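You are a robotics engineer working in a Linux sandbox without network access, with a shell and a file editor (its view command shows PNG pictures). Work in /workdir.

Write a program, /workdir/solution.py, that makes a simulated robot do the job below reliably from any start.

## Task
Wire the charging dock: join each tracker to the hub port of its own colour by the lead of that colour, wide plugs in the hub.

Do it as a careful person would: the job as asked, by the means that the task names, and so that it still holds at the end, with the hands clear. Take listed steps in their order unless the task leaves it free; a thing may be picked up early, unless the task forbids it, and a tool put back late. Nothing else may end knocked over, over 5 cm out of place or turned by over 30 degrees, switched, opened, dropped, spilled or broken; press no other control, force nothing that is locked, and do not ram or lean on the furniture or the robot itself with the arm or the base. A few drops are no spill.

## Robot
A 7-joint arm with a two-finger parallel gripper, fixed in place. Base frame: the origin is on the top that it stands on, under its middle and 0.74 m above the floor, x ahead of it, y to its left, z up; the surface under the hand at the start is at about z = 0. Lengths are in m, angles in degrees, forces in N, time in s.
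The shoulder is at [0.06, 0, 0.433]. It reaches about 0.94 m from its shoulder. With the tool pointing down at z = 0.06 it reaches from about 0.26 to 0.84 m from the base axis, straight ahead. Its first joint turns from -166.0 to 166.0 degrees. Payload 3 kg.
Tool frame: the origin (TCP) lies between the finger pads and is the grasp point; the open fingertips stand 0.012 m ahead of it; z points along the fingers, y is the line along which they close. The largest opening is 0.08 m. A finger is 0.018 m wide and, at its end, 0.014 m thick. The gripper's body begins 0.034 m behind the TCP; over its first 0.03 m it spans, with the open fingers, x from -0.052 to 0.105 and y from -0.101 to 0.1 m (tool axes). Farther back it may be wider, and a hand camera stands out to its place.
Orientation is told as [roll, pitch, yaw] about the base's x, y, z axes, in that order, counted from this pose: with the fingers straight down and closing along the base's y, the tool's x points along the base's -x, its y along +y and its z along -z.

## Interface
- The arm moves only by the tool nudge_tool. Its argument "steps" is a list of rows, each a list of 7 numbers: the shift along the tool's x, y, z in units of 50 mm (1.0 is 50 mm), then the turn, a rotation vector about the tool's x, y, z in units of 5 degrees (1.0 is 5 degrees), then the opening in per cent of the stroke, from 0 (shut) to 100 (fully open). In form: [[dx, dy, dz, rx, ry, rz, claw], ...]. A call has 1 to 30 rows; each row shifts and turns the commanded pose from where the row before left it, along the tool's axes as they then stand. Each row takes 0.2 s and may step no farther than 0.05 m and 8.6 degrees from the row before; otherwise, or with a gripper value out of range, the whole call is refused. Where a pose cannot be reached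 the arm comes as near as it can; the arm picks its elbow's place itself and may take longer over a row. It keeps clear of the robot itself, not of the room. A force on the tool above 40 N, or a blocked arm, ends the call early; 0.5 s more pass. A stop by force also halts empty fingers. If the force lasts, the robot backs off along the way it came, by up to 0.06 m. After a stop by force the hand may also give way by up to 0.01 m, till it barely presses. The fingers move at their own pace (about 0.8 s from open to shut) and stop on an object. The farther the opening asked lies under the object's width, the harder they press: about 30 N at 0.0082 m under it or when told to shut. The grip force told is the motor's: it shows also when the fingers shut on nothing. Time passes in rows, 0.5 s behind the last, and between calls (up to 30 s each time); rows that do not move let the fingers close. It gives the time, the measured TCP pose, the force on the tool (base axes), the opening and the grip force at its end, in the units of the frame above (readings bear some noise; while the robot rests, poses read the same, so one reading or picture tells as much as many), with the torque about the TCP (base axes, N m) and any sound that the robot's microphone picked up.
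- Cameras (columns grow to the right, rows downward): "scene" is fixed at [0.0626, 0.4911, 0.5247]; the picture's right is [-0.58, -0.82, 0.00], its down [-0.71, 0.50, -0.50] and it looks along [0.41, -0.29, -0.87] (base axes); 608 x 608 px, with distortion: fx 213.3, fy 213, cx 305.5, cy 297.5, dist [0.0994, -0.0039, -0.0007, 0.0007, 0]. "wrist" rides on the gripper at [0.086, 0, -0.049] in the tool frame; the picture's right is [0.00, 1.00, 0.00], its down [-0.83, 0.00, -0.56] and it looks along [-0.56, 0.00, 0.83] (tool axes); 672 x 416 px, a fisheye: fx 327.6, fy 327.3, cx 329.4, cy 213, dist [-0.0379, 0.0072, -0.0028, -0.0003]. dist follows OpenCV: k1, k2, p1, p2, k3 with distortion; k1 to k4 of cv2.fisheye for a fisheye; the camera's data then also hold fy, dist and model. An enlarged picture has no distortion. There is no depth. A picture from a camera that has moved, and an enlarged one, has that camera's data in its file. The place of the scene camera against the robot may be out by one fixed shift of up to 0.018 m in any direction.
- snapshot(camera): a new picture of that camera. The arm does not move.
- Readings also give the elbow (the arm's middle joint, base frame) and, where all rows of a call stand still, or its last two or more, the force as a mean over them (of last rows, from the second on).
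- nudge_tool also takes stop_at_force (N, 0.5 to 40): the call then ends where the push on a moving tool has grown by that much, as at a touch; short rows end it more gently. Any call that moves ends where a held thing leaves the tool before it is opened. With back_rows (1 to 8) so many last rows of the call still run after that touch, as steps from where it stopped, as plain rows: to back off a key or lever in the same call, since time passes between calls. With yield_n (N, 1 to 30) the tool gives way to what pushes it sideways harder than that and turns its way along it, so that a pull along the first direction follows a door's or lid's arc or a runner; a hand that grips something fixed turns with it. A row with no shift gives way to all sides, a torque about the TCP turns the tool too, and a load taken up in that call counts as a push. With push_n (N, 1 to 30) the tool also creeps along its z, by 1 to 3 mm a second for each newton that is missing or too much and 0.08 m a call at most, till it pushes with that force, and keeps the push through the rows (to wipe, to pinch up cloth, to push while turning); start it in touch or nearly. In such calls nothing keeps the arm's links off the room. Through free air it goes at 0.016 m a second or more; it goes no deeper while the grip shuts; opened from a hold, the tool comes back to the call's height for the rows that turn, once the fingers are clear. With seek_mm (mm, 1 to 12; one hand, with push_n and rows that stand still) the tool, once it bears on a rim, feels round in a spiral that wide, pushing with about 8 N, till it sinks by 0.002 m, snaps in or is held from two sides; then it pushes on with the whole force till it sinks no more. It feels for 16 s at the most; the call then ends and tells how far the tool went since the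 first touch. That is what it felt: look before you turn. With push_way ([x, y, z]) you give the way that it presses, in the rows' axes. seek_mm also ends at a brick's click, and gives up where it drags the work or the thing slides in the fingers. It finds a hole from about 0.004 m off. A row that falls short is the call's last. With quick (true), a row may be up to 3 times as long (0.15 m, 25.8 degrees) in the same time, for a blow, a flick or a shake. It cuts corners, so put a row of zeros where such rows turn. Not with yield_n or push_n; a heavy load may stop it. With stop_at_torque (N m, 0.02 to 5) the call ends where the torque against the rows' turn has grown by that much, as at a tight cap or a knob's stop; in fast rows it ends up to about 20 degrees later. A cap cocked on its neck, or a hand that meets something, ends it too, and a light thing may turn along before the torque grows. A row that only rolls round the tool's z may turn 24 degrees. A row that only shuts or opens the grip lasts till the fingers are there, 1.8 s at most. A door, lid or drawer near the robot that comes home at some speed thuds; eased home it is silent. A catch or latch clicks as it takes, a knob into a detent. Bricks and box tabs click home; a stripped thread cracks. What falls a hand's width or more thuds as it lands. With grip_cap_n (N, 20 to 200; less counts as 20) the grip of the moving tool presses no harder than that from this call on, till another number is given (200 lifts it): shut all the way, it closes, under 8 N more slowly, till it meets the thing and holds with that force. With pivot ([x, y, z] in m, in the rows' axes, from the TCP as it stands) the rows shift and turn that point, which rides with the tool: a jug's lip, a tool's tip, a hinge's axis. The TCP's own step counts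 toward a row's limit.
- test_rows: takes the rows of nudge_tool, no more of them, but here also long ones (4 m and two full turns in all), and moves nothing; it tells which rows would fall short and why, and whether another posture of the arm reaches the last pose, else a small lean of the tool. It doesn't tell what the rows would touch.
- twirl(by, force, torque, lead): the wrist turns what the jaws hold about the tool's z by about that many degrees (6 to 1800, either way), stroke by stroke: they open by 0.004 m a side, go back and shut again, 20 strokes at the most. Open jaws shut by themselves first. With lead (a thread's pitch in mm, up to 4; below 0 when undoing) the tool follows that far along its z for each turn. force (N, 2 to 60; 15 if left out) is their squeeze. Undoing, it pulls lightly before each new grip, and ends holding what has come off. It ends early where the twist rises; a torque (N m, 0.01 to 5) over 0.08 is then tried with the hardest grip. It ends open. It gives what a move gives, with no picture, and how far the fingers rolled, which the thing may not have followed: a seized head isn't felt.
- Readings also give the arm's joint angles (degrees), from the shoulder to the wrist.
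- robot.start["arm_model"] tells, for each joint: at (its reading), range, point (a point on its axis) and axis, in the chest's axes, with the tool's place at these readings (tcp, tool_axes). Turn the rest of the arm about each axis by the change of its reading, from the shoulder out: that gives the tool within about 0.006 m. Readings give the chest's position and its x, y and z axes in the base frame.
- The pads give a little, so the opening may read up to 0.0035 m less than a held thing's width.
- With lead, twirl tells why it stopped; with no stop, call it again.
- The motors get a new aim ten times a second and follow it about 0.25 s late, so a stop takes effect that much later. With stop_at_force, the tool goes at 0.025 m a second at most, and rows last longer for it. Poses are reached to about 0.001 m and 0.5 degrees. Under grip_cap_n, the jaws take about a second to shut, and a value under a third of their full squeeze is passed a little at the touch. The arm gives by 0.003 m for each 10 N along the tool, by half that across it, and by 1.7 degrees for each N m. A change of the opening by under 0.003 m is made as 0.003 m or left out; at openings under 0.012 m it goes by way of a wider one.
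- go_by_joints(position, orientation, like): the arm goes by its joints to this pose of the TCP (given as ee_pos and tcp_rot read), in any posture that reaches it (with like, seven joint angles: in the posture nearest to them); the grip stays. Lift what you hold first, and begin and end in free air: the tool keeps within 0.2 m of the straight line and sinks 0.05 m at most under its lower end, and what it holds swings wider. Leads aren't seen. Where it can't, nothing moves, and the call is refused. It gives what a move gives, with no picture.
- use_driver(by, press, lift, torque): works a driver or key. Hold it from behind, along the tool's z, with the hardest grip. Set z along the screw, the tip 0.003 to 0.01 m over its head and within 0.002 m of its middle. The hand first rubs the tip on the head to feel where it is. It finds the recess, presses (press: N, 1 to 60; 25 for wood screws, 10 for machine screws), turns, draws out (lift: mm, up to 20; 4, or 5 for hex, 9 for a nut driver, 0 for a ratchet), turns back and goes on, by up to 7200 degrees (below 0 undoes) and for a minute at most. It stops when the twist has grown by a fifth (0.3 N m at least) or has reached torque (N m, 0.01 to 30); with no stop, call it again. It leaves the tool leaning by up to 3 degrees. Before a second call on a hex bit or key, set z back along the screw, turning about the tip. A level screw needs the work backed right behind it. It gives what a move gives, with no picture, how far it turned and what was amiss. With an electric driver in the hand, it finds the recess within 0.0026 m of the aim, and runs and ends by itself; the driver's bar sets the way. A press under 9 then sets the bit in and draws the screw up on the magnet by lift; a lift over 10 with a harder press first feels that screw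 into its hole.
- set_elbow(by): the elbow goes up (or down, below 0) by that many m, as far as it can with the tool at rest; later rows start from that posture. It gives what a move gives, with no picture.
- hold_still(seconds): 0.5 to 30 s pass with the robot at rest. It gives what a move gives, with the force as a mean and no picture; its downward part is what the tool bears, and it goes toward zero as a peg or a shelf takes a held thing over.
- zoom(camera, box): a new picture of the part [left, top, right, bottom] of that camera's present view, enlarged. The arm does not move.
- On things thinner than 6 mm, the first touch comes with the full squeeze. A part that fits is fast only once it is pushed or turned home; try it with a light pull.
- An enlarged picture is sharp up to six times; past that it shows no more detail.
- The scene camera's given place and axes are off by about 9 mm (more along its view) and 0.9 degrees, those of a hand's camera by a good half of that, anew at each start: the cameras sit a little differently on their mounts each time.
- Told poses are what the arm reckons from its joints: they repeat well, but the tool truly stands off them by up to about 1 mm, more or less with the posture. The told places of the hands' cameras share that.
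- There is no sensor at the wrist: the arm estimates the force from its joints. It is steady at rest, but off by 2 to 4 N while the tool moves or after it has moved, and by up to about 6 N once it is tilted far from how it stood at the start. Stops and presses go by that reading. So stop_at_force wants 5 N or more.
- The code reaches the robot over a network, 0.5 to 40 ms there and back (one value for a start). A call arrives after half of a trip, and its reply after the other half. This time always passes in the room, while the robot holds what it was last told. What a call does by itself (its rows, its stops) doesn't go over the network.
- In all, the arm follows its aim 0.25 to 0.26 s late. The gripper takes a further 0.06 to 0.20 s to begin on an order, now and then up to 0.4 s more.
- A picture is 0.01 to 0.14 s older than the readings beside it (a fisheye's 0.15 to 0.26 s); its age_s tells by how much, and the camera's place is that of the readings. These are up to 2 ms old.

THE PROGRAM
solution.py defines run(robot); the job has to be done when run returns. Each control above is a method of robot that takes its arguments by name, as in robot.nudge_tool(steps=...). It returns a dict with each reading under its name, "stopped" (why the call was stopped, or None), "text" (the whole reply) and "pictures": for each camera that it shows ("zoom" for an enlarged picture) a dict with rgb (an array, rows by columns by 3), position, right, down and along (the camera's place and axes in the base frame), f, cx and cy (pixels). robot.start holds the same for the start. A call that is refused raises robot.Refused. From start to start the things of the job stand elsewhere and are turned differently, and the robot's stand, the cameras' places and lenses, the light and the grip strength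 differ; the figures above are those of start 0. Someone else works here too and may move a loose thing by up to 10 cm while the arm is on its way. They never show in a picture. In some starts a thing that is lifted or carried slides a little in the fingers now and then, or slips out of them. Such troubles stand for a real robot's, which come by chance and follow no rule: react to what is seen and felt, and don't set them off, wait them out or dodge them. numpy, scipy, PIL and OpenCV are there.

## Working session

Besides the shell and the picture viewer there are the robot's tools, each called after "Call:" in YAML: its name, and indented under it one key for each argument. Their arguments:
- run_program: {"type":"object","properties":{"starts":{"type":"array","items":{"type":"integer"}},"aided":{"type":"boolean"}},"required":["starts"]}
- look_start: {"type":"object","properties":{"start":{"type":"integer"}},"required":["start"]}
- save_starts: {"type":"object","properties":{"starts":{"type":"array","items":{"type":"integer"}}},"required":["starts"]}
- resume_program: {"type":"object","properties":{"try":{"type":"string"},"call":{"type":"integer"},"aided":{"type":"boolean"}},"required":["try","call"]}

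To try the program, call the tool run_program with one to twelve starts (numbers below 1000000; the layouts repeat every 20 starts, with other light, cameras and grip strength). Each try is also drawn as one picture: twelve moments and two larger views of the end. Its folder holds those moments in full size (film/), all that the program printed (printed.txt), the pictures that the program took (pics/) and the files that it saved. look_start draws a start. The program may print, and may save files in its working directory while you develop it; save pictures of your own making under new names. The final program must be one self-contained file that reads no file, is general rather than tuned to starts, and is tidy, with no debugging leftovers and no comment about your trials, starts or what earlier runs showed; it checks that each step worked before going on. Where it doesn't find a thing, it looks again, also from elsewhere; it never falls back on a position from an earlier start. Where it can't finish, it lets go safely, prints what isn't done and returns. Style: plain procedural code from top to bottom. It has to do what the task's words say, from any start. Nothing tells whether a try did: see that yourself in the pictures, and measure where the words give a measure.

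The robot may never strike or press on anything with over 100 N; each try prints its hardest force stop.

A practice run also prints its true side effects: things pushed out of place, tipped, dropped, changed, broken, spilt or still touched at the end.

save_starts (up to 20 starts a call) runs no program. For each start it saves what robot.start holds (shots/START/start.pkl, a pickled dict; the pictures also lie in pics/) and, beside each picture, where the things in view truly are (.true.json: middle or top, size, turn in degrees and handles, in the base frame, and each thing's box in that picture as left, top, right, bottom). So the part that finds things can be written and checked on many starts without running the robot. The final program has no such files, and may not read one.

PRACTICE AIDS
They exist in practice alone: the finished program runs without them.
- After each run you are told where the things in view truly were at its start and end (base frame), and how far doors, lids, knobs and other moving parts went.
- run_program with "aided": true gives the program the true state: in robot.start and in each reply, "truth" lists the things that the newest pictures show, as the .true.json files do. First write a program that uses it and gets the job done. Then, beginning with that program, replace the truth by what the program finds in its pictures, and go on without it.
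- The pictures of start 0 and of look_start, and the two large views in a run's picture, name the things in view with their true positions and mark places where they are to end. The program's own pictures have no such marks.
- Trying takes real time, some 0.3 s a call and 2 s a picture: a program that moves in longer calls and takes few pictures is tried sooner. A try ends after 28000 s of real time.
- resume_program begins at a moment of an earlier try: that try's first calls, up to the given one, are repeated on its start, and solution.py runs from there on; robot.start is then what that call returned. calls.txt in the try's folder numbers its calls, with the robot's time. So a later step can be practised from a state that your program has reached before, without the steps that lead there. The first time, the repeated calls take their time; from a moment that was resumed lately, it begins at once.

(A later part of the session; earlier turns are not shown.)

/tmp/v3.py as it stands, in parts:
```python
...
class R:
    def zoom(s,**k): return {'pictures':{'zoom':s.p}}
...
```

Call:
run_program:
  starts: [440,441,442,443,444,445,446,447,448,449,450,451]
  aided: false

```text
start 440: the program ran to its end; ended at 392 s after 240 calls; force stops 0; side effects: none; picture: runs/053_start440/film.png
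truly, at the start (base frame, m): red lead middle [0.527, 0.468, 0.002]; wide red plug middle [0.518, 0.364, 0.005], turned 158.0 degrees; narrow red plug middle [0.463, 0.388, 0.005], turned 158.0 degrees; yellow lead middle [0.43, 0.399, 0.002]; wide yellow plug middle [0.417, 0.294, 0.005], turned 153.0 degrees; narrow yellow plug middle [0.364, 0.322, 0.005], turned 153.0 degrees; green lead middle [0.208, 0.436, 0.002]; wide green plug middle [0.264, 0.346, 0.005], turned -163.0 degrees; narrow green plug middle [0.205, 0.336, 0.005], turned -166.0 degrees; blue lead middle [0.127, 0.479, 0.002]; wide blue plug middle [0.142, 0.379, 0.005], turned 173.0 degrees; narrow blue plug middle [0.095, 0.383, 0.005], turned 172.0 degrees; white lead middle [0.001, 0.424, 0.002]; wide white plug middle [0.04, 0.328, 0.005], turned -175.0 degrees; narrow white plug middle [-0.02, 0.324, 0.005], turned -175.0 degrees
truly, at the end (base frame, m): red lead middle [0.319, 0.363, 0.02]; wide red plug middle [0.246, 0.284, 0.034], turned 180.0 degrees; narrow red plug middle [0.392, 0.286, 0.034], turned -177.0 degrees; yellow lead middle [0.368, 0.353, 0.018]; wide yellow plug middle [0.275, 0.285, 0.034], turned -180.0 degrees; narrow yellow plug middle [0.464, 0.286, 0.034], turned -176.0 degrees; green lead middle [0.134, 0.362, 0.018]; wide green plug middle [0.218, 0.286, 0.034], turned 176.0 degrees; narrow green plug middle [0.014, 0.286, 0.034], turned 178.0 degrees; blue lead middle [0.216, 0.358, 0.023]; wide blue plug middle [0.332, 0.285, 0.034], turned -176.0 degrees; narrow blue plug middle [0.157, 0.286, 0.034], turned -180.0 degrees; white lead middle [0.194, 0.364, 0.019]; wide white plug middle [0.304, 0.284, 0.034], turned -180.0 degrees; narrow white plug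 middle [0.084, 0.286, 0.034], turned -175.0 degrees; cooler middle [-0.158, 0.443, 0.053], turned 180.0 degrees
All five leads are plugged in.

start 441: the program ran to its end; ended at 344 s after 217 calls; force stops 0; side effects: none; picture: runs/053_start441/film.png
truly, at the start (base frame, m): red lead middle [0.59, 0.426, 0.002]; wide red plug middle [0.608, 0.323, 0.005], turned 173.0 degrees; narrow red plug middle [0.548, 0.332, 0.005], turned 173.0 degrees; yellow lead middle [0.445, 0.454, 0.002]; wide yellow plug middle [0.486, 0.358, 0.005], turned -174.0 degrees; narrow yellow plug middle [0.427, 0.353, 0.005], turned -174.0 degrees; green lead middle [0.304, 0.458, 0.003]; wide green plug middle [0.361, 0.371, 0.005], turned -164.0 degrees; narrow green plug middle [0.303, 0.356, 0.005], turned -165.0 degrees; blue lead middle [0.281, 0.451, 0.004]; wide blue plug middle [0.255, 0.334, 0.005], turned 159.0 degrees; narrow blue plug middle [0.207, 0.402, 0.005], turned 155.0 degrees; white lead middle [0.133, 0.425, 0.002]; wide white plug middle [0.157, 0.324, 0.005], turned 177.0 degrees; narrow white plug middle [0.098, 0.329, 0.005], turned 177.0 degrees
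truly, at the end (base frame, m): red lead middle [0.42, 0.363, 0.021]; wide red plug middle [0.346, 0.284, 0.034], turned 180.0 degrees; narrow red plug middle [0.493, 0.286, 0.034], turned -180.0 degrees; yellow lead middle [0.469, 0.353, 0.019]; wide yellow plug middle [0.375, 0.284, 0.034], turned 180.0 degrees; narrow yellow plug middle [0.564, 0.286, 0.034], turned -178.0 degrees; green lead middle [0.215, 0.369, 0.017]; wide green plug middle [0.317, 0.285, 0.033], turned -179.0 degrees; narrow green plug middle [0.113, 0.286, 0.034], turned 179.0 degrees; blue lead middle [0.332, 0.365, 0.024]; wide blue plug middle [0.433, 0.284, 0.034], turned 0.0 degrees; narrow blue plug middle [0.257, 0.286, 0.033], turned 179.0 degrees; white lead middle [0.298, 0.368, 0.032]; wide white plug middle [0.404, 0.284, 0.034], turned -180.0 degrees; narrow white plug middle [0.185, 0.286, 0.034], turned 180.0 degrees; cooler middle [-0.058, 0.443, 0.053], turned 180.0 degrees
All five leads are plugged in.

start 442: the program ran to its end; ended at 370 s after 233 calls; force stops 0; side effects: none; picture: runs/053_start442/film.png
truly, at the start (base frame, m): red lead middle [0.381, 0.537, 0.0]; wide red plug middle [0.411, 0.438, 0.005], turned -180.0 degrees; narrow red plug middle [0.351, 0.439, 0.005], turned -180.0 degrees; yellow lead middle [0.427, 0.41, 0.004]; wide yellow plug middle [0.441, 0.309, 0.005], turned 171.0 degrees; narrow yellow plug middle [0.382, 0.319, 0.005], turned 171.0 degrees; green lead middle [0.283, 0.427, 0.002]; wide green plug middle [0.25, 0.329, 0.005], turned 145.0 degrees; narrow green plug middle [0.202, 0.364, 0.005], turned 145.0 degrees; blue lead middle [0.11, 0.455, 0.002]; wide blue plug middle [0.143, 0.356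, 0.005], turned -179.0 degrees; narrow blue plug middle [0.083, 0.356, 0.005], turned -179.0 degrees; white lead middle [0.012, 0.473, 0.002]; wide white plug middle [0.046, 0.375, 0.005], turned -178.0 degrees; narrow white plug middle [-0.014, 0.374, 0.005], turned -178.0 degrees
truly, at the end (base frame, m): red lead middle [0.318, 0.364, 0.02]; wide red plug middle [0.246, 0.285, 0.034], turned 180.0 degrees; narrow red plug middle [0.392, 0.287, 0.033], turned -179.0 degrees; yellow lead middle [0.379, 0.368, 0.017]; wide yellow plug middle [0.275, 0.285, 0.034], turned 180.0 degrees; narrow yellow plug middle [0.465, 0.286, 0.033], turned 1.0 degrees; green lead middle [0.121, 0.369, 0.016]; wide green plug middle [0.217, 0.284, 0.034], turned 180.0 degrees; narrow green plug middle [0.014, 0.286, 0.034], turned 177.0 degrees; blue lead middle [0.241, 0.374, 0.019]; wide blue plug middle [0.333, 0.285, 0.034], turned -179.0 degrees; narrow blue plug middle [0.158, 0.287, 0.033], turned 179.0 degrees; white lead middle [0.195, 0.367, 0.022]; wide white plug middle [0.304, 0.284, 0.034], turned -180.0 degrees; narrow white plug middle [0.085, 0.286, 0.034], turned 180.0 degrees; cooler middle [-0.158, 0.443, 0.053], turned 180.0 degrees
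All five leads are plugged in.

start 443: the program ran to its end; ended at 422 s after 266 calls; force stops 1, the hardest at 40 N; side effects: none; picture: runs/053_start443/film.png
truly, at the start (base frame, m): red lead middle [0.548, 0.388, 0.002]; wide red plug middle [0.526, 0.286, 0.005], turned 151.0 degrees; narrow red plug middle [0.474, 0.317, 0.005], turned 151.0 degrees; yellow lead middle [0.382, 0.342, 0.002]; wide yellow plug middle [0.418, 0.244, 0.005], turned -176.0 degrees; narrow yellow plug middle [0.358, 0.242, 0.005], turned -176.0 degrees; green lead middle [0.271, 0.365, 0.002]; wide green plug middle [0.304, 0.266, 0.005], turned -178.0 degrees; narrow green plug middle [0.244, 0.266, 0.005], turned -178.0 degrees; blue lead middle [0.191, 0.41, 0.002]; wide blue plug middle [0.189, 0.306, 0.005], turned 162.0 degrees; narrow blue plug middle [0.133, 0.325, 0.005], turned 162.0 degrees; white lead middle [0.021, 0.405, 0.002]; wide white plug middle [0.078, 0.318, 0.005], turned -164.0 degrees; narrow white plug middle [0.02, 0.302, 0.005], turned -164.0 degrees
truly, at the end (base frame, m): red lead middle [0.369, 0.313, 0.02]; wide red plug middle [0.296, 0.234, 0.034], turned 180.0 degrees; narrow red plug middle [0.442, 0.236, 0.034], turned -177.0 degrees; yellow lead middle [0.42, 0.303, 0.018]; wide yellow plug middle [0.325, 0.235, 0.033], turned 179.0 degrees; narrow yellow plug middle [0.515, 0.236, 0.034], turned -179.0 degrees; green lead middle [0.182, 0.315, 0.018]; wide green plug middle [0.267, 0.235, 0.034], turned 180.0 degrees; narrow green plug middle [0.064, 0.236, 0.034], turned 176.0 degrees; blue lead middle [0.273, 0.305, 0.022]; wide blue plug middle [0.382, 0.235, 0.034], turned -178.0 degrees;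 narrow blue plug middle [0.207, 0.236, 0.034], turned -178.0 degrees; white lead middle [0.248, 0.315, 0.019]; wide white plug middle [0.354, 0.234, 0.034], turned -180.0 degrees; narrow white plug middle [0.135, 0.236, 0.034], turned 180.0 degrees; cooler middle [-0.108, 0.393, 0.053], turned 180.0 degrees
All five leads are plugged in.

start 444: the program ran to its end; ended at 523 s after 334 calls; force stops 0; side effects: none; picture: runs/053_start444/film.png
truly, at the start (base frame, m): red lead middle [0.58, 0.437, 0.002]; wide red plug middle [0.579, 0.333, 0.005], turned 163.0 degrees; narrow red plug middle [0.522, 0.352, 0.005], turned 163.0 degrees; yellow lead middle [0.419, 0.416, 0.004]; wide yellow plug middle [0.467, 0.322, 0.005], turned -168.0 degrees; narrow yellow plug middle [0.408, 0.315, 0.005], turned -172.0 degrees; green lead middle [0.355, 0.471, 0.004]; wide green plug middle [0.347, 0.373, 0.005], turned 155.0 degrees; narrow green plug middle [0.292, 0.385, 0.005], turned 160.0 degrees; blue lead middle [0.236, 0.417, 0.002]; wide blue plug middle [0.274, 0.32, 0.005], turned -176.0 degrees; narrow blue plug middle [0.214, 0.317, 0.005], turned -176.0 degrees; white lead middle [0.137, 0.4, 0.002]; wide white plug middle [0.132, 0.296, 0.005], turned 161.0 degrees; narrow white plug middle [0.076, 0.317, 0.005], turned 161.0 degrees
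truly, at the end (base frame, m): red lead middle [0.419, 0.363, 0.02]; wide red plug middle [0.346, 0.284, 0.034], turned 180.0 degrees; narrow red plug middle [0.492, 0.286, 0.034], turned -177.0 degrees; yellow lead middle [0.435, 0.322, 0.027]; wide yellow plug middle [0.375, 0.285, 0.033], turned -180.0 degrees; narrow yellow plug middle [0.564, 0.286, 0.034], turned -178.0 degrees; green lead middle [0.247, 0.354, 0.023]; wide green plug middle [0.317, 0.285, 0.034], turned 179.0 degrees; narrow green plug middle [0.116, 0.287, 0.034], turned 172.0 degrees; blue lead middle [0.329, 0.358, 0.019]; wide blue plug middle [0.433, 0.285, 0.034], turned -179.0 degrees; narrow blue plug middle [0.257, 0.286, 0.034], turned 179.0 degrees; white lead middle [0.294, 0.367, 0.022]; wide white plug middle [0.404, 0.284, 0.034], turned -180.0 degrees; narrow white plug middle [0.185, 0.286, 0.033], turned -179.0 degrees; cooler middle [-0.058, 0.443, 0.053], turned 180.0 degrees
All five leads are plugged in.

start 445: the program ran to its end; ended at 353 s after 207 calls; force stops 0; side effects: none; picture: runs/053_start445/film.png
truly, at the start (base frame, m): red lead middle [0.553, 0.427, 0.003]; wide red plug middle [0.587, 0.329, 0.005], turned -176.0 degrees; narrow red plug middle [0.528, 0.326, 0.005], turned -179.0 degrees; yellow lead middle [0.494, 0.473, 0.002]; wide yellow plug middle [0.458, 0.375, 0.005], turned 149.0 degrees; narrow yellow plug middle [0.412, 0.412, 0.005], turned 142.0 degrees; green lead middle [0.326, 0.443, 0.002]; wide green plug middle [0.357, 0.344, 0.005], turned -180.0 degrees; narrow green plug middle [0.297, 0.344, 0.005], turned -180.0 degrees; blue lead middle [0.196, 0.424, 0.002]; wide blue plug middle [0.239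, 0.329, 0.005], turned -173.0 degrees; narrow blue plug middle [0.179, 0.323, 0.005], turned -173.0 degrees; white lead middle [0.056, 0.439, 0.002]; wide white plug middle [0.129, 0.365, 0.005], turned -152.0 degrees; narrow white plug middle [0.076, 0.338, 0.005], turned -152.0 degrees; cooler middle [-0.059, 0.443, 0.053], turned -180.0 degrees
truly, at the end (base frame, m): red lead middle [0.429, 0.369, 0.025]; wide red plug middle [0.346, 0.285, 0.034], turned 180.0 degrees; narrow red plug middle [0.492, 0.286, 0.033], turned -177.0 degrees; yellow lead middle [0.468, 0.355, 0.022]; wide yellow plug middle [0.375, 0.285, 0.034], turned 179.0 degrees; narrow yellow plug middle [0.564, 0.286, 0.034], turned -176.0 degrees; green lead middle [0.216, 0.371, 0.018]; wide green plug middle [0.316, 0.286, 0.034], turned -177.0 degrees; narrow green plug middle [0.114, 0.286, 0.034], turned 178.0 degrees; blue lead middle [0.333, 0.372, 0.022]; wide blue plug middle [0.433, 0.286, 0.033], turned -179.0 degrees; narrow blue plug middle [0.258, 0.286, 0.034], turned 179.0 degrees; white lead middle [0.302, 0.365, 0.018]; wide white plug middle [0.404, 0.285, 0.034], turned -180.0 degrees; narrow white plug middle [0.185, 0.286, 0.034], turned 178.0 degrees; cooler middle [-0.059, 0.443, 0.053], turned -180.0 degrees
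All five leads are plugged in.

start 446: the program ran to its end; ended at 425 s after 258 calls; force stops 0; side effects: none; picture: runs/053_start446/film.png
truly, at the start (base frame, m): red lead middle [0.484, 0.345, 0.002]; wide red plug middle [0.566, 0.281, 0.005], turned -145.0 degrees; narrow red plug middle [0.516, 0.247, 0.005], turned -145.0 degrees; yellow lead middle [0.344, 0.354, 0.003]; wide yellow plug middle [0.419, 0.288, 0.005], turned -151.0 degrees; narrow yellow plug middle [0.37, 0.249, 0.005], turned -155.0 degrees; green lead middle [0.311, 0.353, 0.003]; wide green plug middle [0.313, 0.246, 0.005], turned 170.0 degrees; narrow green plug middle [0.264, 0.267, 0.005], turned 167.0 degrees; blue lead middle [0.2, 0.379, 0.002]; wide blue plug middle [0.214, 0.276, 0.005], turned 170.0 degrees; narrow blue plug middle [0.155, 0.287, 0.005], turned 170.0 degrees; white lead middle [-0.019, 0.372, 0.002]; wide white plug middle [0.058, 0.302, 0.005], turned -149.0 degrees; narrow white plug middle [0.006, 0.272, 0.005], turned -149.0 degrees
truly, at the end (base frame, m): red lead middle [0.37, 0.313, 0.019]; wide red plug middle [0.296, 0.234, 0.034], turned 180.0 degrees; narrow red plug middle [0.442, 0.236, 0.033], turned -178.0 degrees; yellow lead middle [0.383, 0.274, 0.018]; wide yellow plug middle [0.325, 0.235, 0.034], turned -180.0 degrees; narrow yellow plug middle [0.514, 0.236, 0.034], turned -178.0 degrees; green lead middle [0.195, 0.3, 0.018]; wide green plug middle [0.267, 0.235, 0.034], turned 179.0 degrees; narrow green plug middle [0.064, 0.236, 0.034], turned 176.0 degrees; blue lead middle [0.278, 0.314, 0.02]; wide blue plug middle [0.383, 0.235, 0.034], turned -179.0 degrees; narrow blue plug middle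 [0.207, 0.237, 0.033], turned 180.0 degrees; white lead middle [0.248, 0.315, 0.016]; wide white plug middle [0.354, 0.235, 0.034], turned -179.0 degrees; narrow white plug middle [0.136, 0.236, 0.033], turned 179.0 degrees
All five leads are plugged in.

start 447: the program ran to its end; ended at 390 s after 231 calls; force stops 0; side effects: none; picture: runs/053_start447/film.png
truly, at the start (base frame, m): red lead middle [0.495, 0.405, 0.002]; wide red plug middle [0.571, 0.344, 0.005], turned -152.0 degrees; narrow red plug middle [0.526, 0.301, 0.005], turned -147.0 degrees; yellow lead middle [0.453, 0.427, 0.004]; wide yellow plug middle [0.484, 0.326, 0.005], turned -178.0 degrees; narrow yellow plug middle [0.424, 0.329, 0.005], turned 179.0 degrees; green lead middle [0.354, 0.448, 0.002]; wide green plug middle [0.382, 0.348, 0.005], turned 179.0 degrees; narrow green plug middle [0.322, 0.35, 0.005], turned 179.0 degrees; blue lead middle [0.214, 0.466, 0.002]; wide blue plug middle [0.273, 0.38, 0.005], turned -163.0 degrees; narrow blue plug middle [0.215, 0.363, 0.005], turned -163.0 degrees; white lead middle [0.17, 0.402, 0.002]; wide white plug middle [0.203, 0.297, 0.005], turned 165.0 degrees; narrow white plug middle [0.145, 0.314, 0.005], turned 165.0 degrees
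truly, at the end (base frame, m): red lead middle [0.421, 0.362, 0.018]; wide red plug middle [0.346, 0.284, 0.034], turned 180.0 degrees; narrow red plug middle [0.492, 0.286, 0.034], turned -175.0 degrees; yellow lead middle [0.469, 0.355, 0.019]; wide yellow plug middle [0.375, 0.285, 0.034], turned 179.0 degrees; narrow yellow plug middle [0.564, 0.286, 0.034], turned -177.0 degrees; green lead middle [0.215, 0.37, 0.018]; wide green plug middle [0.316, 0.285, 0.034], turned -178.0 degrees; narrow green plug middle [0.114, 0.286, 0.034], turned 177.0 degrees; blue lead middle [0.345, 0.373, 0.016]; wide blue plug middle [0.433, 0.284, 0.034], turned -180.0 degrees; narrow blue plug middle [0.257, 0.286, 0.034], turned 180.0 degrees; white lead middle [0.29, 0.365, 0.022]; wide white plug middle [0.404, 0.284, 0.034], turned -180.0 degrees; narrow white plug middle [0.185, 0.286, 0.035], turned 179.0 degrees; cooler middle [-0.058, 0.443, 0.053], turned 180.0 degrees
All five leads are plugged in.

start 448: the program ran to its end; ended at 380 s after 248 calls; force stops 0; side effects: none; picture: runs/053_start448/film.png
truly, at the start (base frame, m): red lead middle [0.373, 0.466, 0.002]; wide red plug middle [0.419, 0.372, 0.005], turned -170.0 degrees; narrow red plug middle [0.36, 0.364, 0.005], turned -170.0 degrees; yellow lead middle [0.275, 0.438, 0.002]; wide yellow plug middle [0.297, 0.337, 0.005], turned 175.0 degrees; narrow yellow plug middle [0.238, 0.343, 0.005], turned 175.0 degrees; green lead middle [0.333, 0.357, 0.007]; wide green plug middle [0.372, 0.262, 0.005], turned -177.0 degrees; narrow green plug middle [0.312, 0.26, 0.005], turned -177.0 degrees; blue lead middle [0.155, 0.432, 0.002]; wide blue plug middle [0.155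, 0.328, 0.005], turned 163.0 degrees; narrow blue plug middle [0.098, 0.347, 0.005], turned 163.0 degrees; white lead middle [-0.017, 0.366, 0.002]; wide white plug middle [0.047, 0.284, 0.005], turned -159.0 degrees; narrow white plug middle [-0.01, 0.264, 0.005], turned -159.0 degrees
truly, at the end (base frame, m): red lead middle [0.319, 0.313, 0.02]; wide red plug middle [0.246, 0.235, 0.034], turned 179.0 degrees; narrow red plug middle [0.393, 0.236, 0.034], turned -180.0 degrees; yellow lead middle [0.367, 0.311, 0.026]; wide yellow plug middle [0.275, 0.235, 0.034], turned 180.0 degrees; narrow yellow plug middle [0.464, 0.236, 0.034], turned -177.0 degrees; green lead middle [0.138, 0.312, 0.021]; wide green plug middle [0.217, 0.235, 0.034], turned 180.0 degrees; narrow green plug middle [0.014, 0.236, 0.034], turned 176.0 degrees; blue lead middle [0.221, 0.309, 0.023]; wide blue plug middle [0.332, 0.235, 0.033], turned -176.0 degrees; narrow blue plug middle [0.156, 0.236, 0.034], turned -177.0 degrees; white lead middle [0.198, 0.316, 0.017]; wide white plug middle [0.304, 0.234, 0.034], turned -180.0 degrees; narrow white plug middle [0.085, 0.236, 0.033], turned 178.0 degrees; cooler middle [-0.158, 0.393, 0.053], turned 180.0 degrees
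All five leads are plugged in.

start 449: the program ran to its end; ended at 432 s after 265 calls; force stops 0; side effects: none; picture: runs/053_start449/film.png
truly, at the start (base frame, m): red lead middle [0.472, 0.412, 0.002]; wide red plug middle [0.493, 0.31, 0.005], turned 175.0 degrees; narrow red plug middle [0.433, 0.316, 0.005], turned 175.0 degrees; yellow lead middle [0.378, 0.413, 0.002]; wide yellow plug middle [0.389, 0.309, 0.005], turned 169.0 degrees; narrow yellow plug middle [0.33, 0.322, 0.005], turned 169.0 degrees; green lead middle [0.236, 0.419, 0.003]; wide green plug middle [0.28, 0.328, 0.005], turned -174.0 degrees; narrow green plug middle [0.226, 0.314, 0.005], turned -172.0 degrees; blue lead middle [0.224, 0.353, 0.002]; wide blue plug middle [0.212, 0.248, 0.005], turned 154.0 degrees; narrow blue plug middle [0.158, 0.277, 0.005], turned 160.0 degrees; white lead middle [-0.046, 0.357, 0.002]; wide white plug middle [0.034, 0.29, 0.005], turned -147.0 degrees; narrow white plug middle [-0.017, 0.258, 0.005], turned -147.0 degrees
truly, at the end (base frame, m): red lead middle [0.321, 0.314, 0.019]; wide red plug middle [0.247, 0.235, 0.033], turned 179.0 degrees; narrow red plug middle [0.392, 0.236, 0.034], turned -178.0 degrees; yellow lead middle [0.37, 0.303, 0.019]; wide yellow plug middle [0.276, 0.235, 0.034], turned 178.0 degrees; narrow yellow plug middle [0.464, 0.236, 0.034], turned -178.0 degrees; green lead middle [0.117, 0.32, 0.017]; wide green plug middle [0.217, 0.235, 0.033], turned -179.0 degrees; narrow green plug middle [0.014, 0.236, 0.034], turned 177.0 degrees; blue lead middle [0.246, 0.323, 0.015]; wide blue plug middle [0.333, 0.235, 0.034], turned -179.0 degrees; narrow blue plug middle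 [0.157, 0.236, 0.034], turned 179.0 degrees; white lead middle [0.195, 0.316, 0.017]; wide white plug middle [0.303, 0.235, 0.034], turned -178.0 degrees; narrow white plug middle [0.085, 0.236, 0.033], turned 180.0 degrees; cooler middle [-0.159, 0.393, 0.053], turned -180.0 degrees
All five leads are plugged in.

start 450: the program ran to its end; ended at 349 s after 222 calls; force stops 0; side effects: none; picture: runs/053_start450/film.png
truly, at the start (base frame, m): red lead middle [0.599, 0.448, 0.002]; wide red plug middle [0.572, 0.347, 0.005], turned 148.0 degrees; narrow red plug middle [0.522, 0.38, 0.005], turned 148.0 degrees; yellow lead middle [0.457, 0.48, 0.002]; wide yellow plug middle [0.467, 0.376, 0.005], turned 169.0 degrees; narrow yellow plug middle [0.408, 0.389, 0.005], turned 169.0 degrees; green lead middle [0.366, 0.363, 0.003]; wide green plug middle [0.442, 0.295, 0.005], turned 169.0 degrees; narrow green plug middle [0.383, 0.308, 0.005], turned 169.0 degrees; blue lead middle [0.329, 0.463, 0.002]; wide blue plug middle [0.344, 0.36, 0.005], turned 171.0 degrees; narrow blue plug middle [0.285, 0.37, 0.005], turned 171.0 degrees; white lead middle [0.08, 0.46, 0.002]; wide white plug middle [0.131, 0.369, 0.005], turned -167.0 degrees; narrow white plug middle [0.072, 0.357, 0.005], turned -167.0 degrees
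truly, at the end (base frame, m): red lead middle [0.422, 0.363, 0.02]; wide red plug middle [0.346, 0.284, 0.034], turned 180.0 degrees; narrow red plug middle [0.493, 0.286, 0.034], turned -180.0 degrees; yellow lead middle [0.47, 0.354, 0.021]; wide yellow plug middle [0.375, 0.285, 0.034], turned 179.0 degrees; narrow yellow plug middle [0.565, 0.286, 0.034], turned -179.0 degrees; green lead middle [0.196, 0.362, 0.018]; wide green plug middle [0.316, 0.285, 0.034], turned -178.0 degrees; narrow green plug middle [0.115, 0.288, 0.034], turned 176.0 degrees; blue lead middle [0.346, 0.373, 0.016]; wide blue plug middle [0.433, 0.284, 0.034], turned 180.0 degrees; narrow blue plug middle [0.257, 0.286, 0.034], turned 180.0 degrees; white lead middle [0.294, 0.367, 0.022]; wide white plug middle [0.404, 0.285, 0.034], turned -179.0 degrees; narrow white plug middle [0.185, 0.286, 0.034], turned -179.0 degrees; cooler middle [-0.058, 0.443, 0.053], turned 180.0 degrees
All five leads are plugged in.

start 451: the program ran to its end; ended at 369 s after 246 calls; force stops 0; side effects: none; picture: runs/053_start451/film.png
truly, at the start (base frame, m): red lead middle [0.58, 0.464, 0.002]; wide red plug middle [0.617, 0.367, 0.005], turned -176.0 degrees; narrow red plug middle [0.557, 0.364, 0.005], turned -176.0 degrees; yellow lead middle [0.347, 0.518, 0.002]; wide yellow plug middle [0.403, 0.431, 0.005], turned -164.0 degrees; narrow yellow plug middle [0.345, 0.415, 0.005], turned -164.0 degrees; green lead middle [0.432, 0.417, 0.004]; wide green plug middle [0.469, 0.32, 0.005], turned -178.0 degrees; narrow green plug middle [0.409, 0.319, 0.005], turned -178.0 degrees; blue lead middle [0.186, 0.418, 0.002]; wide blue plug middle [0.258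, 0.342, 0.005], turned -154.0 degrees; narrow blue plug middle [0.203, 0.317, 0.005], turned -154.0 degrees; white lead middle [0.074, 0.415, 0.002]; wide white plug middle [0.125, 0.324, 0.005], turned -167.0 degrees; narrow white plug middle [0.066, 0.312, 0.005], turned -167.0 degrees
truly, at the end (base frame, m): red lead middle [0.42, 0.363, 0.02]; wide red plug middle [0.346, 0.284, 0.034], turned 180.0 degrees; narrow red plug middle [0.492, 0.286, 0.034], turned -178.0 degrees; yellow lead middle [0.468, 0.359, 0.023]; wide yellow plug middle [0.376, 0.285, 0.033], turned 179.0 degrees; narrow yellow plug middle [0.564, 0.286, 0.033], turned -178.0 degrees; green lead middle [0.218, 0.37, 0.019]; wide green plug middle [0.317, 0.285, 0.034], turned -179.0 degrees; narrow green plug middle [0.113, 0.286, 0.034], turned 180.0 degrees; blue lead middle [0.341, 0.373, 0.017]; wide blue plug middle [0.433, 0.285, 0.034], turned -180.0 degrees; narrow blue plug middle [0.257, 0.286, 0.034], turned 179.0 degrees; white lead middle [0.295, 0.366, 0.02]; wide white plug middle [0.404, 0.284, 0.034], turned -180.0 degrees; narrow white plug middle [0.185, 0.286, 0.033], turned -179.0 degrees; cooler middle [-0.058, 0.443, 0.053], turned 180.0 degrees
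All five leads are plugged in.
```

View /workdir/runs/053_start450/film.png

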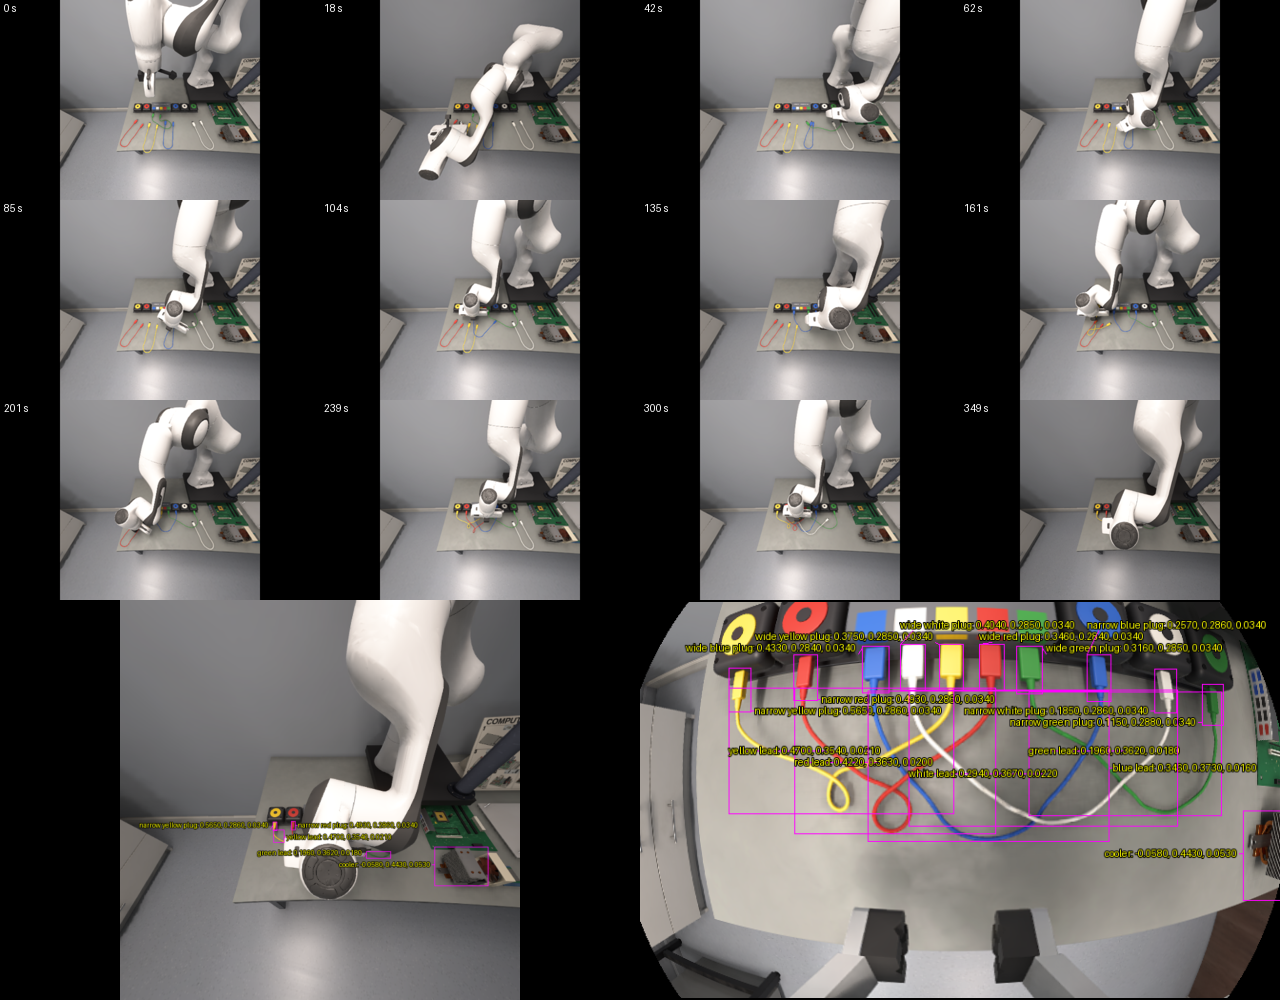

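```bash
cd /workdir && ls runs/053_start450 runs/053_start450/film && ls runs/053_start450/pics | tail -30 && for s in 440 441 442 443 444 445 446 447 448 449 450 451; do echo "$s snaps: $(grep -ci 'snap[^s]' runs/053_start$s/calls.txt) pops: $(grep -ci 'pop' runs/053_start$s/calls.txt) thud: $(grep -ci 'thud' runs/053_start$s/calls.txt)"; done; head -5 runs/053_start450/calls.txt | cut -c1-300
```

```text
runs/053_start450:
calls.txt
film
film.png
pics
printed.txt
solution.py

runs/053_start450/film:
00_0s.png
01_18s.png
02_42s.png
03_62s.png
04_85s.png
05_104s.png
06_135s.png
07_161s.png
08_201s.png
09_239s.png
10_300s.png
11_349s.png
175_zoom.json
175_zoom.png
185_zoom.json
185_zoom.png
192_zoom.json
192_zoom.png
195_zoom.json
195_zoom.png
206_zoom.json
206_zoom.png
218_zoom.json
218_zoom.png
226_zoom.json
226_zoom.png
234_zoom.json
234_zoom.png
236_zoom.json
236_zoom.png
238_zoom.json
238_zoom.png
245_zoom.json
245_zoom.png
252_zoom.json
252_zoom.png
254_zoom.json
254_zoom.png
256_zoom.json
256_zoom.png
258_zoom.json
258_zoom.png
440 snaps: 0 pops: 0 thud: 0
441 snaps: 0 pops: 0 thud: 0
442 snaps: 0 pops: 0 thud: 0
443 snaps: 0 pops: 0 thud: 0
444 snaps: 0 pops: 0 thud: 0
445 snaps: 0 pops: 0 thud: 0
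446 snaps: 0 pops: 0 thud: 0
447 snaps: 0 pops: 0 thud: 0
448 snaps: 0 pops: 0 thud: 0
449 snaps: 0 pops: 0 thud: 0
450 snaps: 0 pops: 0 thud: 0
451 snaps: 0 pops: 0 thud: 0
1 3.7 s nudge_tool
2 3.7 s snapshot
3 5.7 s nudge_tool
4 5.7 s zoom
5 8.4 s nudge_tool
```

```bash
cd /workdir && cat runs/053_start450/calls.txt | awk '{printf "%s:%s:%s ", $1,$2,$4} END{print ""}' | fold -w 220; ls runs/053_start450/pics/*.png | xargs -n1 basename | tr '\n' ' '; sed -n 885,1010p solution.py
```

```text
1:3.7:nudge_tool 2:3.7:snapshot 3:5.7:nudge_tool 4:5.7:zoom 5:8.4:nudge_tool 6:8.4:zoom 7:11.1:nudge_tool 8:11.1:zoom 9:13.5:nudge_tool 10:13.5:zoom 11:15.4:nudge_tool 12:15.4:zoom 13:17.6:nudge_tool 14:17.6:zoom 15:21.0
:nudge_tool 16:21.0:zoom 17:23.4:nudge_tool 18:23.5:zoom 19:26.3:nudge_tool 20:26.3:zoom 21:29.4:nudge_tool 22:29.4:zoom 23:32.7:nudge_tool 24:32.7:zoom 25:34.2:test_rows 26:35.7:nudge_tool 27:38.0:nudge_tool 28:39.0:nud
ge_tool 29:42.5:nudge_tool 30:42.5:zoom 31:45.9:nudge_tool 32:47.4:nudge_tool 33:48.1:nudge_tool 34:49.1:nudge_tool 35:51.0:nudge_tool 36:52.7:nudge_tool 37:52.7:zoom 38:56.3:nudge_tool 39:56.3:zoom 40:58.7:nudge_tool 41
:58.7:zoom 42:59.9:test_rows 43:61.8:nudge_tool 44:64.1:nudge_tool 45:65.2:nudge_tool 46:66.2:nudge_tool 47:68.5:nudge_tool 48:68.5:zoom 49:72.2:nudge_tool 50:73.9:nudge_tool 51:74.6:nudge_tool 52:75.8:nudge_tool 53:77.7
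:nudge_tool 54:79.4:nudge_tool 55:79.4:zoom 56:81.9:nudge_tool 57:81.9:zoom 58:83.3:test_rows 59:85.2:nudge_tool 60:87.5:nudge_tool 61:88.2:nudge_tool 62:89.3:nudge_tool 63:91.4:nudge_tool 64:91.5:test_rows 65:97.4:nudge
_tool 66:97.4:zoom 67:102.2:nudge_tool 68:104.3:nudge_tool 69:105.1:nudge_tool 70:106.0:nudge_tool 71:107.9:nudge_tool 72:109.4:nudge_tool 73:109.4:zoom 74:112.5:nudge_tool 75:112.5:zoom 76:113.7:test_rows 77:116.0:nudge
_tool 78:118.3:nudge_tool 79:119.0:nudge_tool 80:119.9:nudge_tool 81:122.2:nudge_tool 82:124.9:nudge_tool 83:125.0:zoom 84:128.2:nudge_tool 85:130.1:nudge_tool 86:130.8:nudge_tool 87:131.7:nudge_tool 88:133.6:nudge_tool 
89:135.2:nudge_tool 90:135.2:zoom 91:137.9:nudge_tool 92:137.9:zoom 93:139.1:test_rows 94:140.8:nudge_tool 95:143.1:nudge_tool 96:143.8:nudge_tool 97:144.7:nudge_tool 98:146.8:nudge_tool 99:146.8:test_rows 100:152.6:nudg
e_tool 101:152.6:zoom 102:157.3:nudge_tool 103:159.3:nudge_tool 104:160.0:nudge_tool 105:160.9:nudge_tool 106:162.8:nudge_tool 107:164.3:nudge_tool 108:164.3:zoom 109:166.5:nudge_tool 110:166.5:zoom 111:167.5:test_rows 1
12:170.0:nudge_tool 113:172.3:nudge_tool 114:173.3:nudge_tool 115:173.3:test_rows 116:177.0:nudge_tool 117:177.0:zoom 118:180.5:nudge_tool 119:188.0:nudge_tool 120:188.9:nudge_tool 121:190.8:nudge_tool 122:192.5:nudge_to
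ol 123:192.6:zoom 124:195.3:nudge_tool 125:195.3:zoom 126:196.4:test_rows 127:198.3:nudge_tool 128:201.0:nudge_tool 129:202.1:nudge_tool 130:203.6:nudge_tool 131:206.2:nudge_tool 132:206.2:zoom 133:209.7:nudge_tool 134:2
11.2:nudge_tool 135:211.9:nudge_tool 136:213.0:nudge_tool 137:215.3:nudge_tool 138:217.1:nudge_tool 139:217.8:nudge_tool 140:218.7:nudge_tool 141:220.6:nudge_tool 142:222.1:nudge_tool 143:222.1:zoom 144:224.4:nudge_tool 
145:224.4:zoom 146:225.7:test_rows 147:227.4:nudge_tool 148:229.7:nudge_tool 149:230.4:nudge_tool 150:231.5:nudge_tool 151:233.4:nudge_tool 152:233.5:test_rows 153:239.4:nudge_tool 154:239.4:zoom 155:242.9:nudge_tool 156
:245.0:nudge_tool 157:245.7:nudge_tool 158:246.7:nudge_tool 159:248.6:nudge_tool 160:250.1:nudge_tool 161:250.1:zoom 162:253.3:nudge_tool 163:253.3:zoom 164:254.4:test_rows 165:256.1:nudge_tool 166:258.4:nudge_tool 167:2
60.4:nudge_tool 168:261.3:nudge_tool 169:262.2:nudge_tool 170:263.3:nudge_tool 171:265.4:nudge_tool 172:267.3:nudge_tool 173:267.4:zoom 174:268.4:test_rows 175:270.1:nudge_tool 176:272.5:nudge_tool 177:273.4:nudge_tool 1
78:273.4:test_rows 179:275.5:nudge_tool 180:277.9:nudge_tool 181:278.8:nudge_tool 182:280.9:nudge_tool 183:282.6:nudge_tool 184:282.6:zoom 185:283.8:test_rows 186:285.3:nudge_tool 187:288.1:nudge_tool 188:288.8:nudge_too
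l 189:289.9:nudge_tool 190:289.9:test_rows 191:295.4:nudge_tool 192:295.4:zoom 193:300.1:nudge_tool 194:302.2:nudge_tool 195:303.0:nudge_tool 196:303.9:nudge_tool 197:305.9:nudge_tool 198:307.5:nudge_tool 199:307.5:zoom 
200:310.9:nudge_tool 201:310.9:zoom 202:313.2:nudge_tool 203:313.2:zoom 204:314.4:test_rows 205:316.5:nudge_tool 206:319.0:nudge_tool 207:320.1:nudge_tool 208:322.9:nudge_tool 209:322.9:zoom 210:326.3:nudge_tool 211:333.
6:nudge_tool 212:334.7:nudge_tool 213:336.7:nudge_tool 214:338.4:nudge_tool 215:338.4:zoom 216:340.5:nudge_tool 217:340.6:zoom 218:343.3:nudge_tool 219:343.3:zoom 220:346.2:nudge_tool 221:346.2:zoom 222:349.1:nudge_tool 
000_scene.png 000_wrist.png 002_wrist.png 005_zoom.png 007_zoom.png 010_zoom.png 012_zoom.png 014_zoom.png 017_zoom.png 019_zoom.png 022_zoom.png 024_zoom.png 027_zoom.png 029_zoom.png 037_zoom.png 045_zoom.png 048_zoom.png 050_zoom.png 059_zoom.png 068_zoom.png 070_zoom.png 082_zoom.png 090_zoom.png 093_zoom.png 102_zoom.png 111_zoom.png 113_zoom.png 124_zoom.png 132_zoom.png 134_zoom.png 142_zoom.png 150_zoom.png 152_zoom.png 160_zoom.png 172_zoom.png 175_zoom.png 185_zoom.png 192_zoom.png 195_zoom.png 206_zoom.png 218_zoom.png 226_zoom.png 234_zoom.png 236_zoom.png 238_zoom.png 245_zoom.png 252_zoom.png 254_zoom.png 256_zoom.png 258_zoom.png     for colour in COLOURS:
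        bench["map"][colour][seen] = sample(evidence["cords"][colour], pixels[seen]) > 0.55
        if missing(bench, colour):
            update_plugs(bench, view, evidence, colour)
    return view, evidence


def along_the_dock(arm, bench, count):
    """Places spread along the row of ports, the nearer end first."""
    places = np.linspace(min(bench["ports"].values()) + 0.03, max(bench["ports"].values()), count)
    return places if arm["pos"][0] < places.mean() else places[::-1]


def survey(arm, bench, closely=False):
    """Look over the whole bench in front of the dock."""
    bench["plugs"] = []
    if not closely:
        for x in along_the_dock(arm, bench, 3):
            look_down(arm, bench, x, 0.14, 0.27, 330)
    else:
        for y in (0.06, 0.17):
            for x in along_the_dock(arm, bench, 4):
                look_down(arm, bench, 1.15 * x, y, 0.21, 320)


def inspect(arm, bench, plug):
    """Look at a plug from right above: (plug, view, evidence), or None where it isn't there any more, and then it is forgotten."""
    for _ in range(3):
        place = plug["pose"][:3]
        x, y, _ = place - 0.025 * heading(plug["pose"][3])
        view, evidence = look_down(arm, bench, x, np.clip(y, 0.075, 0.19), 0.21, 330)
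        near = [other for other in bench["plugs"]
                if other["colour"] == plug["colour"] and plainly_seen(view, evidence, other["pose"][:3], 0.012)
                and (other["kind"] == plug["kind"] or np.linalg.norm(other["pose"][:3] - place) < 0.025)]
        if not near:
            bench["plugs"] = [other for other in bench["plugs"] if other is not plug]
            return None
        plug = min(near, key=lambda other: np.linalg.norm(other["pose"][:3] - place) + 0.03 * (other["kind"] != plug["kind"]))
        if np.linalg.norm(plug["pose"][:3] - place) < 0.025:
            break
    return plug, view, evidence


def guess_plug(arm, bench, port):
    """Follow the cord of a plug that doesn't show from its other end, and take the plug to lie where the cord is lost to view.

    Gives (plug, view, evidence), or None where the other end isn't known either."""
    ends = [plug["pose"] for plug in bench["plugs"] if port_of(plug) == mate_of(port)]
    if mate_of(port) in bench["seated"]:
        ends = [home_pose(bench, mate_of(port))]
    if not ends:
        return None
    end = ends[0]
    middle = np.mean(np.r_[map_points()[bench["map"][port[0]] > 0, 0], end[0]])
    x, y, _ = (np.clip(middle, end[0] - 0.1, end[0] + 0.1), 0.12, 0) + (0.05, 0.025, 0) * heading(2.0 * bench["tries"][port])
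    view, evidence = look_down(arm, bench, x, y, 0.27, 400)
    places, directions, _ = follow_cord(view, evidence, port[0], end, lying, CORD_LENGTH, gap=0.15)
    pose = np.r_[places[-1, :2] - COLLAR_END * heading(directions[-1])[:2], LYING_Z, directions[-1]]
    return {"colour": port[0], "kind": port[1], "pose": pose, "score": 0.0, "on edge": False, "wideness": 0.0,
            "hidden cord": min(CORD_LENGTH - CORD_STEP * len(places), 0.08)}, view, evidence


def home_pose(bench, port):
    return np.array([bench["ports"][port], SEATED_Y, PORT_Z, WAY_YAW])


def judge_seat(view, evidence, bench, port):
    """Enter whether a picture from above shows this plug in its port, and whether it stands proud or askew. Gives its pose.

    The more often it was pressed again, the more of that is put down to the picture and to the pull of its cord."""
    home, fits = home_pose(bench, port), []
    for turn in (0, -0.2, 0.2):
        score, pose = fit_plug(view, evidence[port[0]], plug_outline(*BODY[port[1]]), home + (-SEATED_Y * turn, 0, 0, turn),
                               (0.0007, 0.003, 0.04))
        fits.append((score - abs(turn) / 2, pose))
    score, pose = max(fits, key=lambda fit: fit[0])
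    askew = pose[3] - WAY_YAW
    bench["seated"].discard(port)
    bench["proud"].discard(port)
    if score > 0.45 and abs(pose[0] + pose[1] * askew - home[0]) < 0.003 and pose[1] < TIP[port[1]] + 0.001:
        bench["seated"].add(port)
        bench["plugs"] = [plug for plug in bench["plugs"] if port_of(plug) != port]
        pressed = bench["reseated"][port]
        if pose[1] > min(bench["limits"][port], SEATED_Y + 0.0012 + 0.0009 * pressed) or abs(askew) > 0.12 + 0.06 * pressed:
            bench["proud"].add(port)
    return pose


def look_at_seat(arm, bench, port):
    return judge_seat(*look_down(arm, bench, bench["ports"][port], 0.06, 0.21, 380), bench, port)


def confirm_seat(arm, bench, port):
    """Look at a plug that was just pushed, and note how far out it may show from now on. It isn't home before it has snapped."""
    bench["seated"].add(port)
    if arm["snapped"]:
        bench["limits"][port] = SEATED_Y + 0.003
    pose = look_at_seat(arm, bench, port)
    if port not in bench["proud"]:
        bench["limits"][port] = np.clip(pose[1], SEATED_Y - 0.0008, SEATED_Y + 0.0005) + 0.0025


def check_seats(arm, bench):
    """Look at every plug that should be seated, and once more from right above at those that don't seem to be."""
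    ports, places = sorted(bench["seated"]), along_the_dock(arm, bench, 3)
    for x in places:
        near = [port for port in ports if places[np.abs(places - bench["ports"][port]).argmin()] == x]
        if near:
            view, evidence = look_down(arm, bench, x, 0.035, 0.22, 380)
            for port in near:
                judge_seat(view, evidence, bench, port)
    for port in ports:
        if port not in bench["seated"] - bench["proud"]:
            look_at_seat(arm, bench, port)
    arm["popped"] = False


# ---------------------------------------------------------------- choosing the next plug

def covering(bench, colour, place):
    """How much the lead of that colour, once plugged in, would be in the way of taking a plug at this place."""
    a, b = bench["ports"][colour, "wide"], bench["ports"][colour, "narrow"]
    share = np.linspace(0, 1, 60)
    bow = np.c_[a + (b - a) * np.interp(share, (0, 0.14, 0.4, 0.6, 0.86, 1), (0, 0.02, 0.35, 0.65, 0.98, 1)),
                np.interp(share, (0, 0.4, 0.5, 0.6, 1), (0, 0.14, 0.155, 0.14, 0))]
    x, y = place[:2]
```

```bash
cd /workdir && python3 - <<'E'
import glob,cv2,numpy as np
fs=sorted(glob.glob('runs/053_start450/pics/*zoom.png'))[-4:]
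ims=[cv2.resize(cv2.imread(f),(640,640)) for f in fs]
for im,f in zip(ims,fs): cv2.putText(im,f.split('/')[-1],(5,25),0,0.8,(0,255,255),2)
cv2.imwrite('/tmp/m.png',np.vstack([np.hstack(ims[:2]),np.hstack(ims[2:])]))
E
```

```text
(no output)
```

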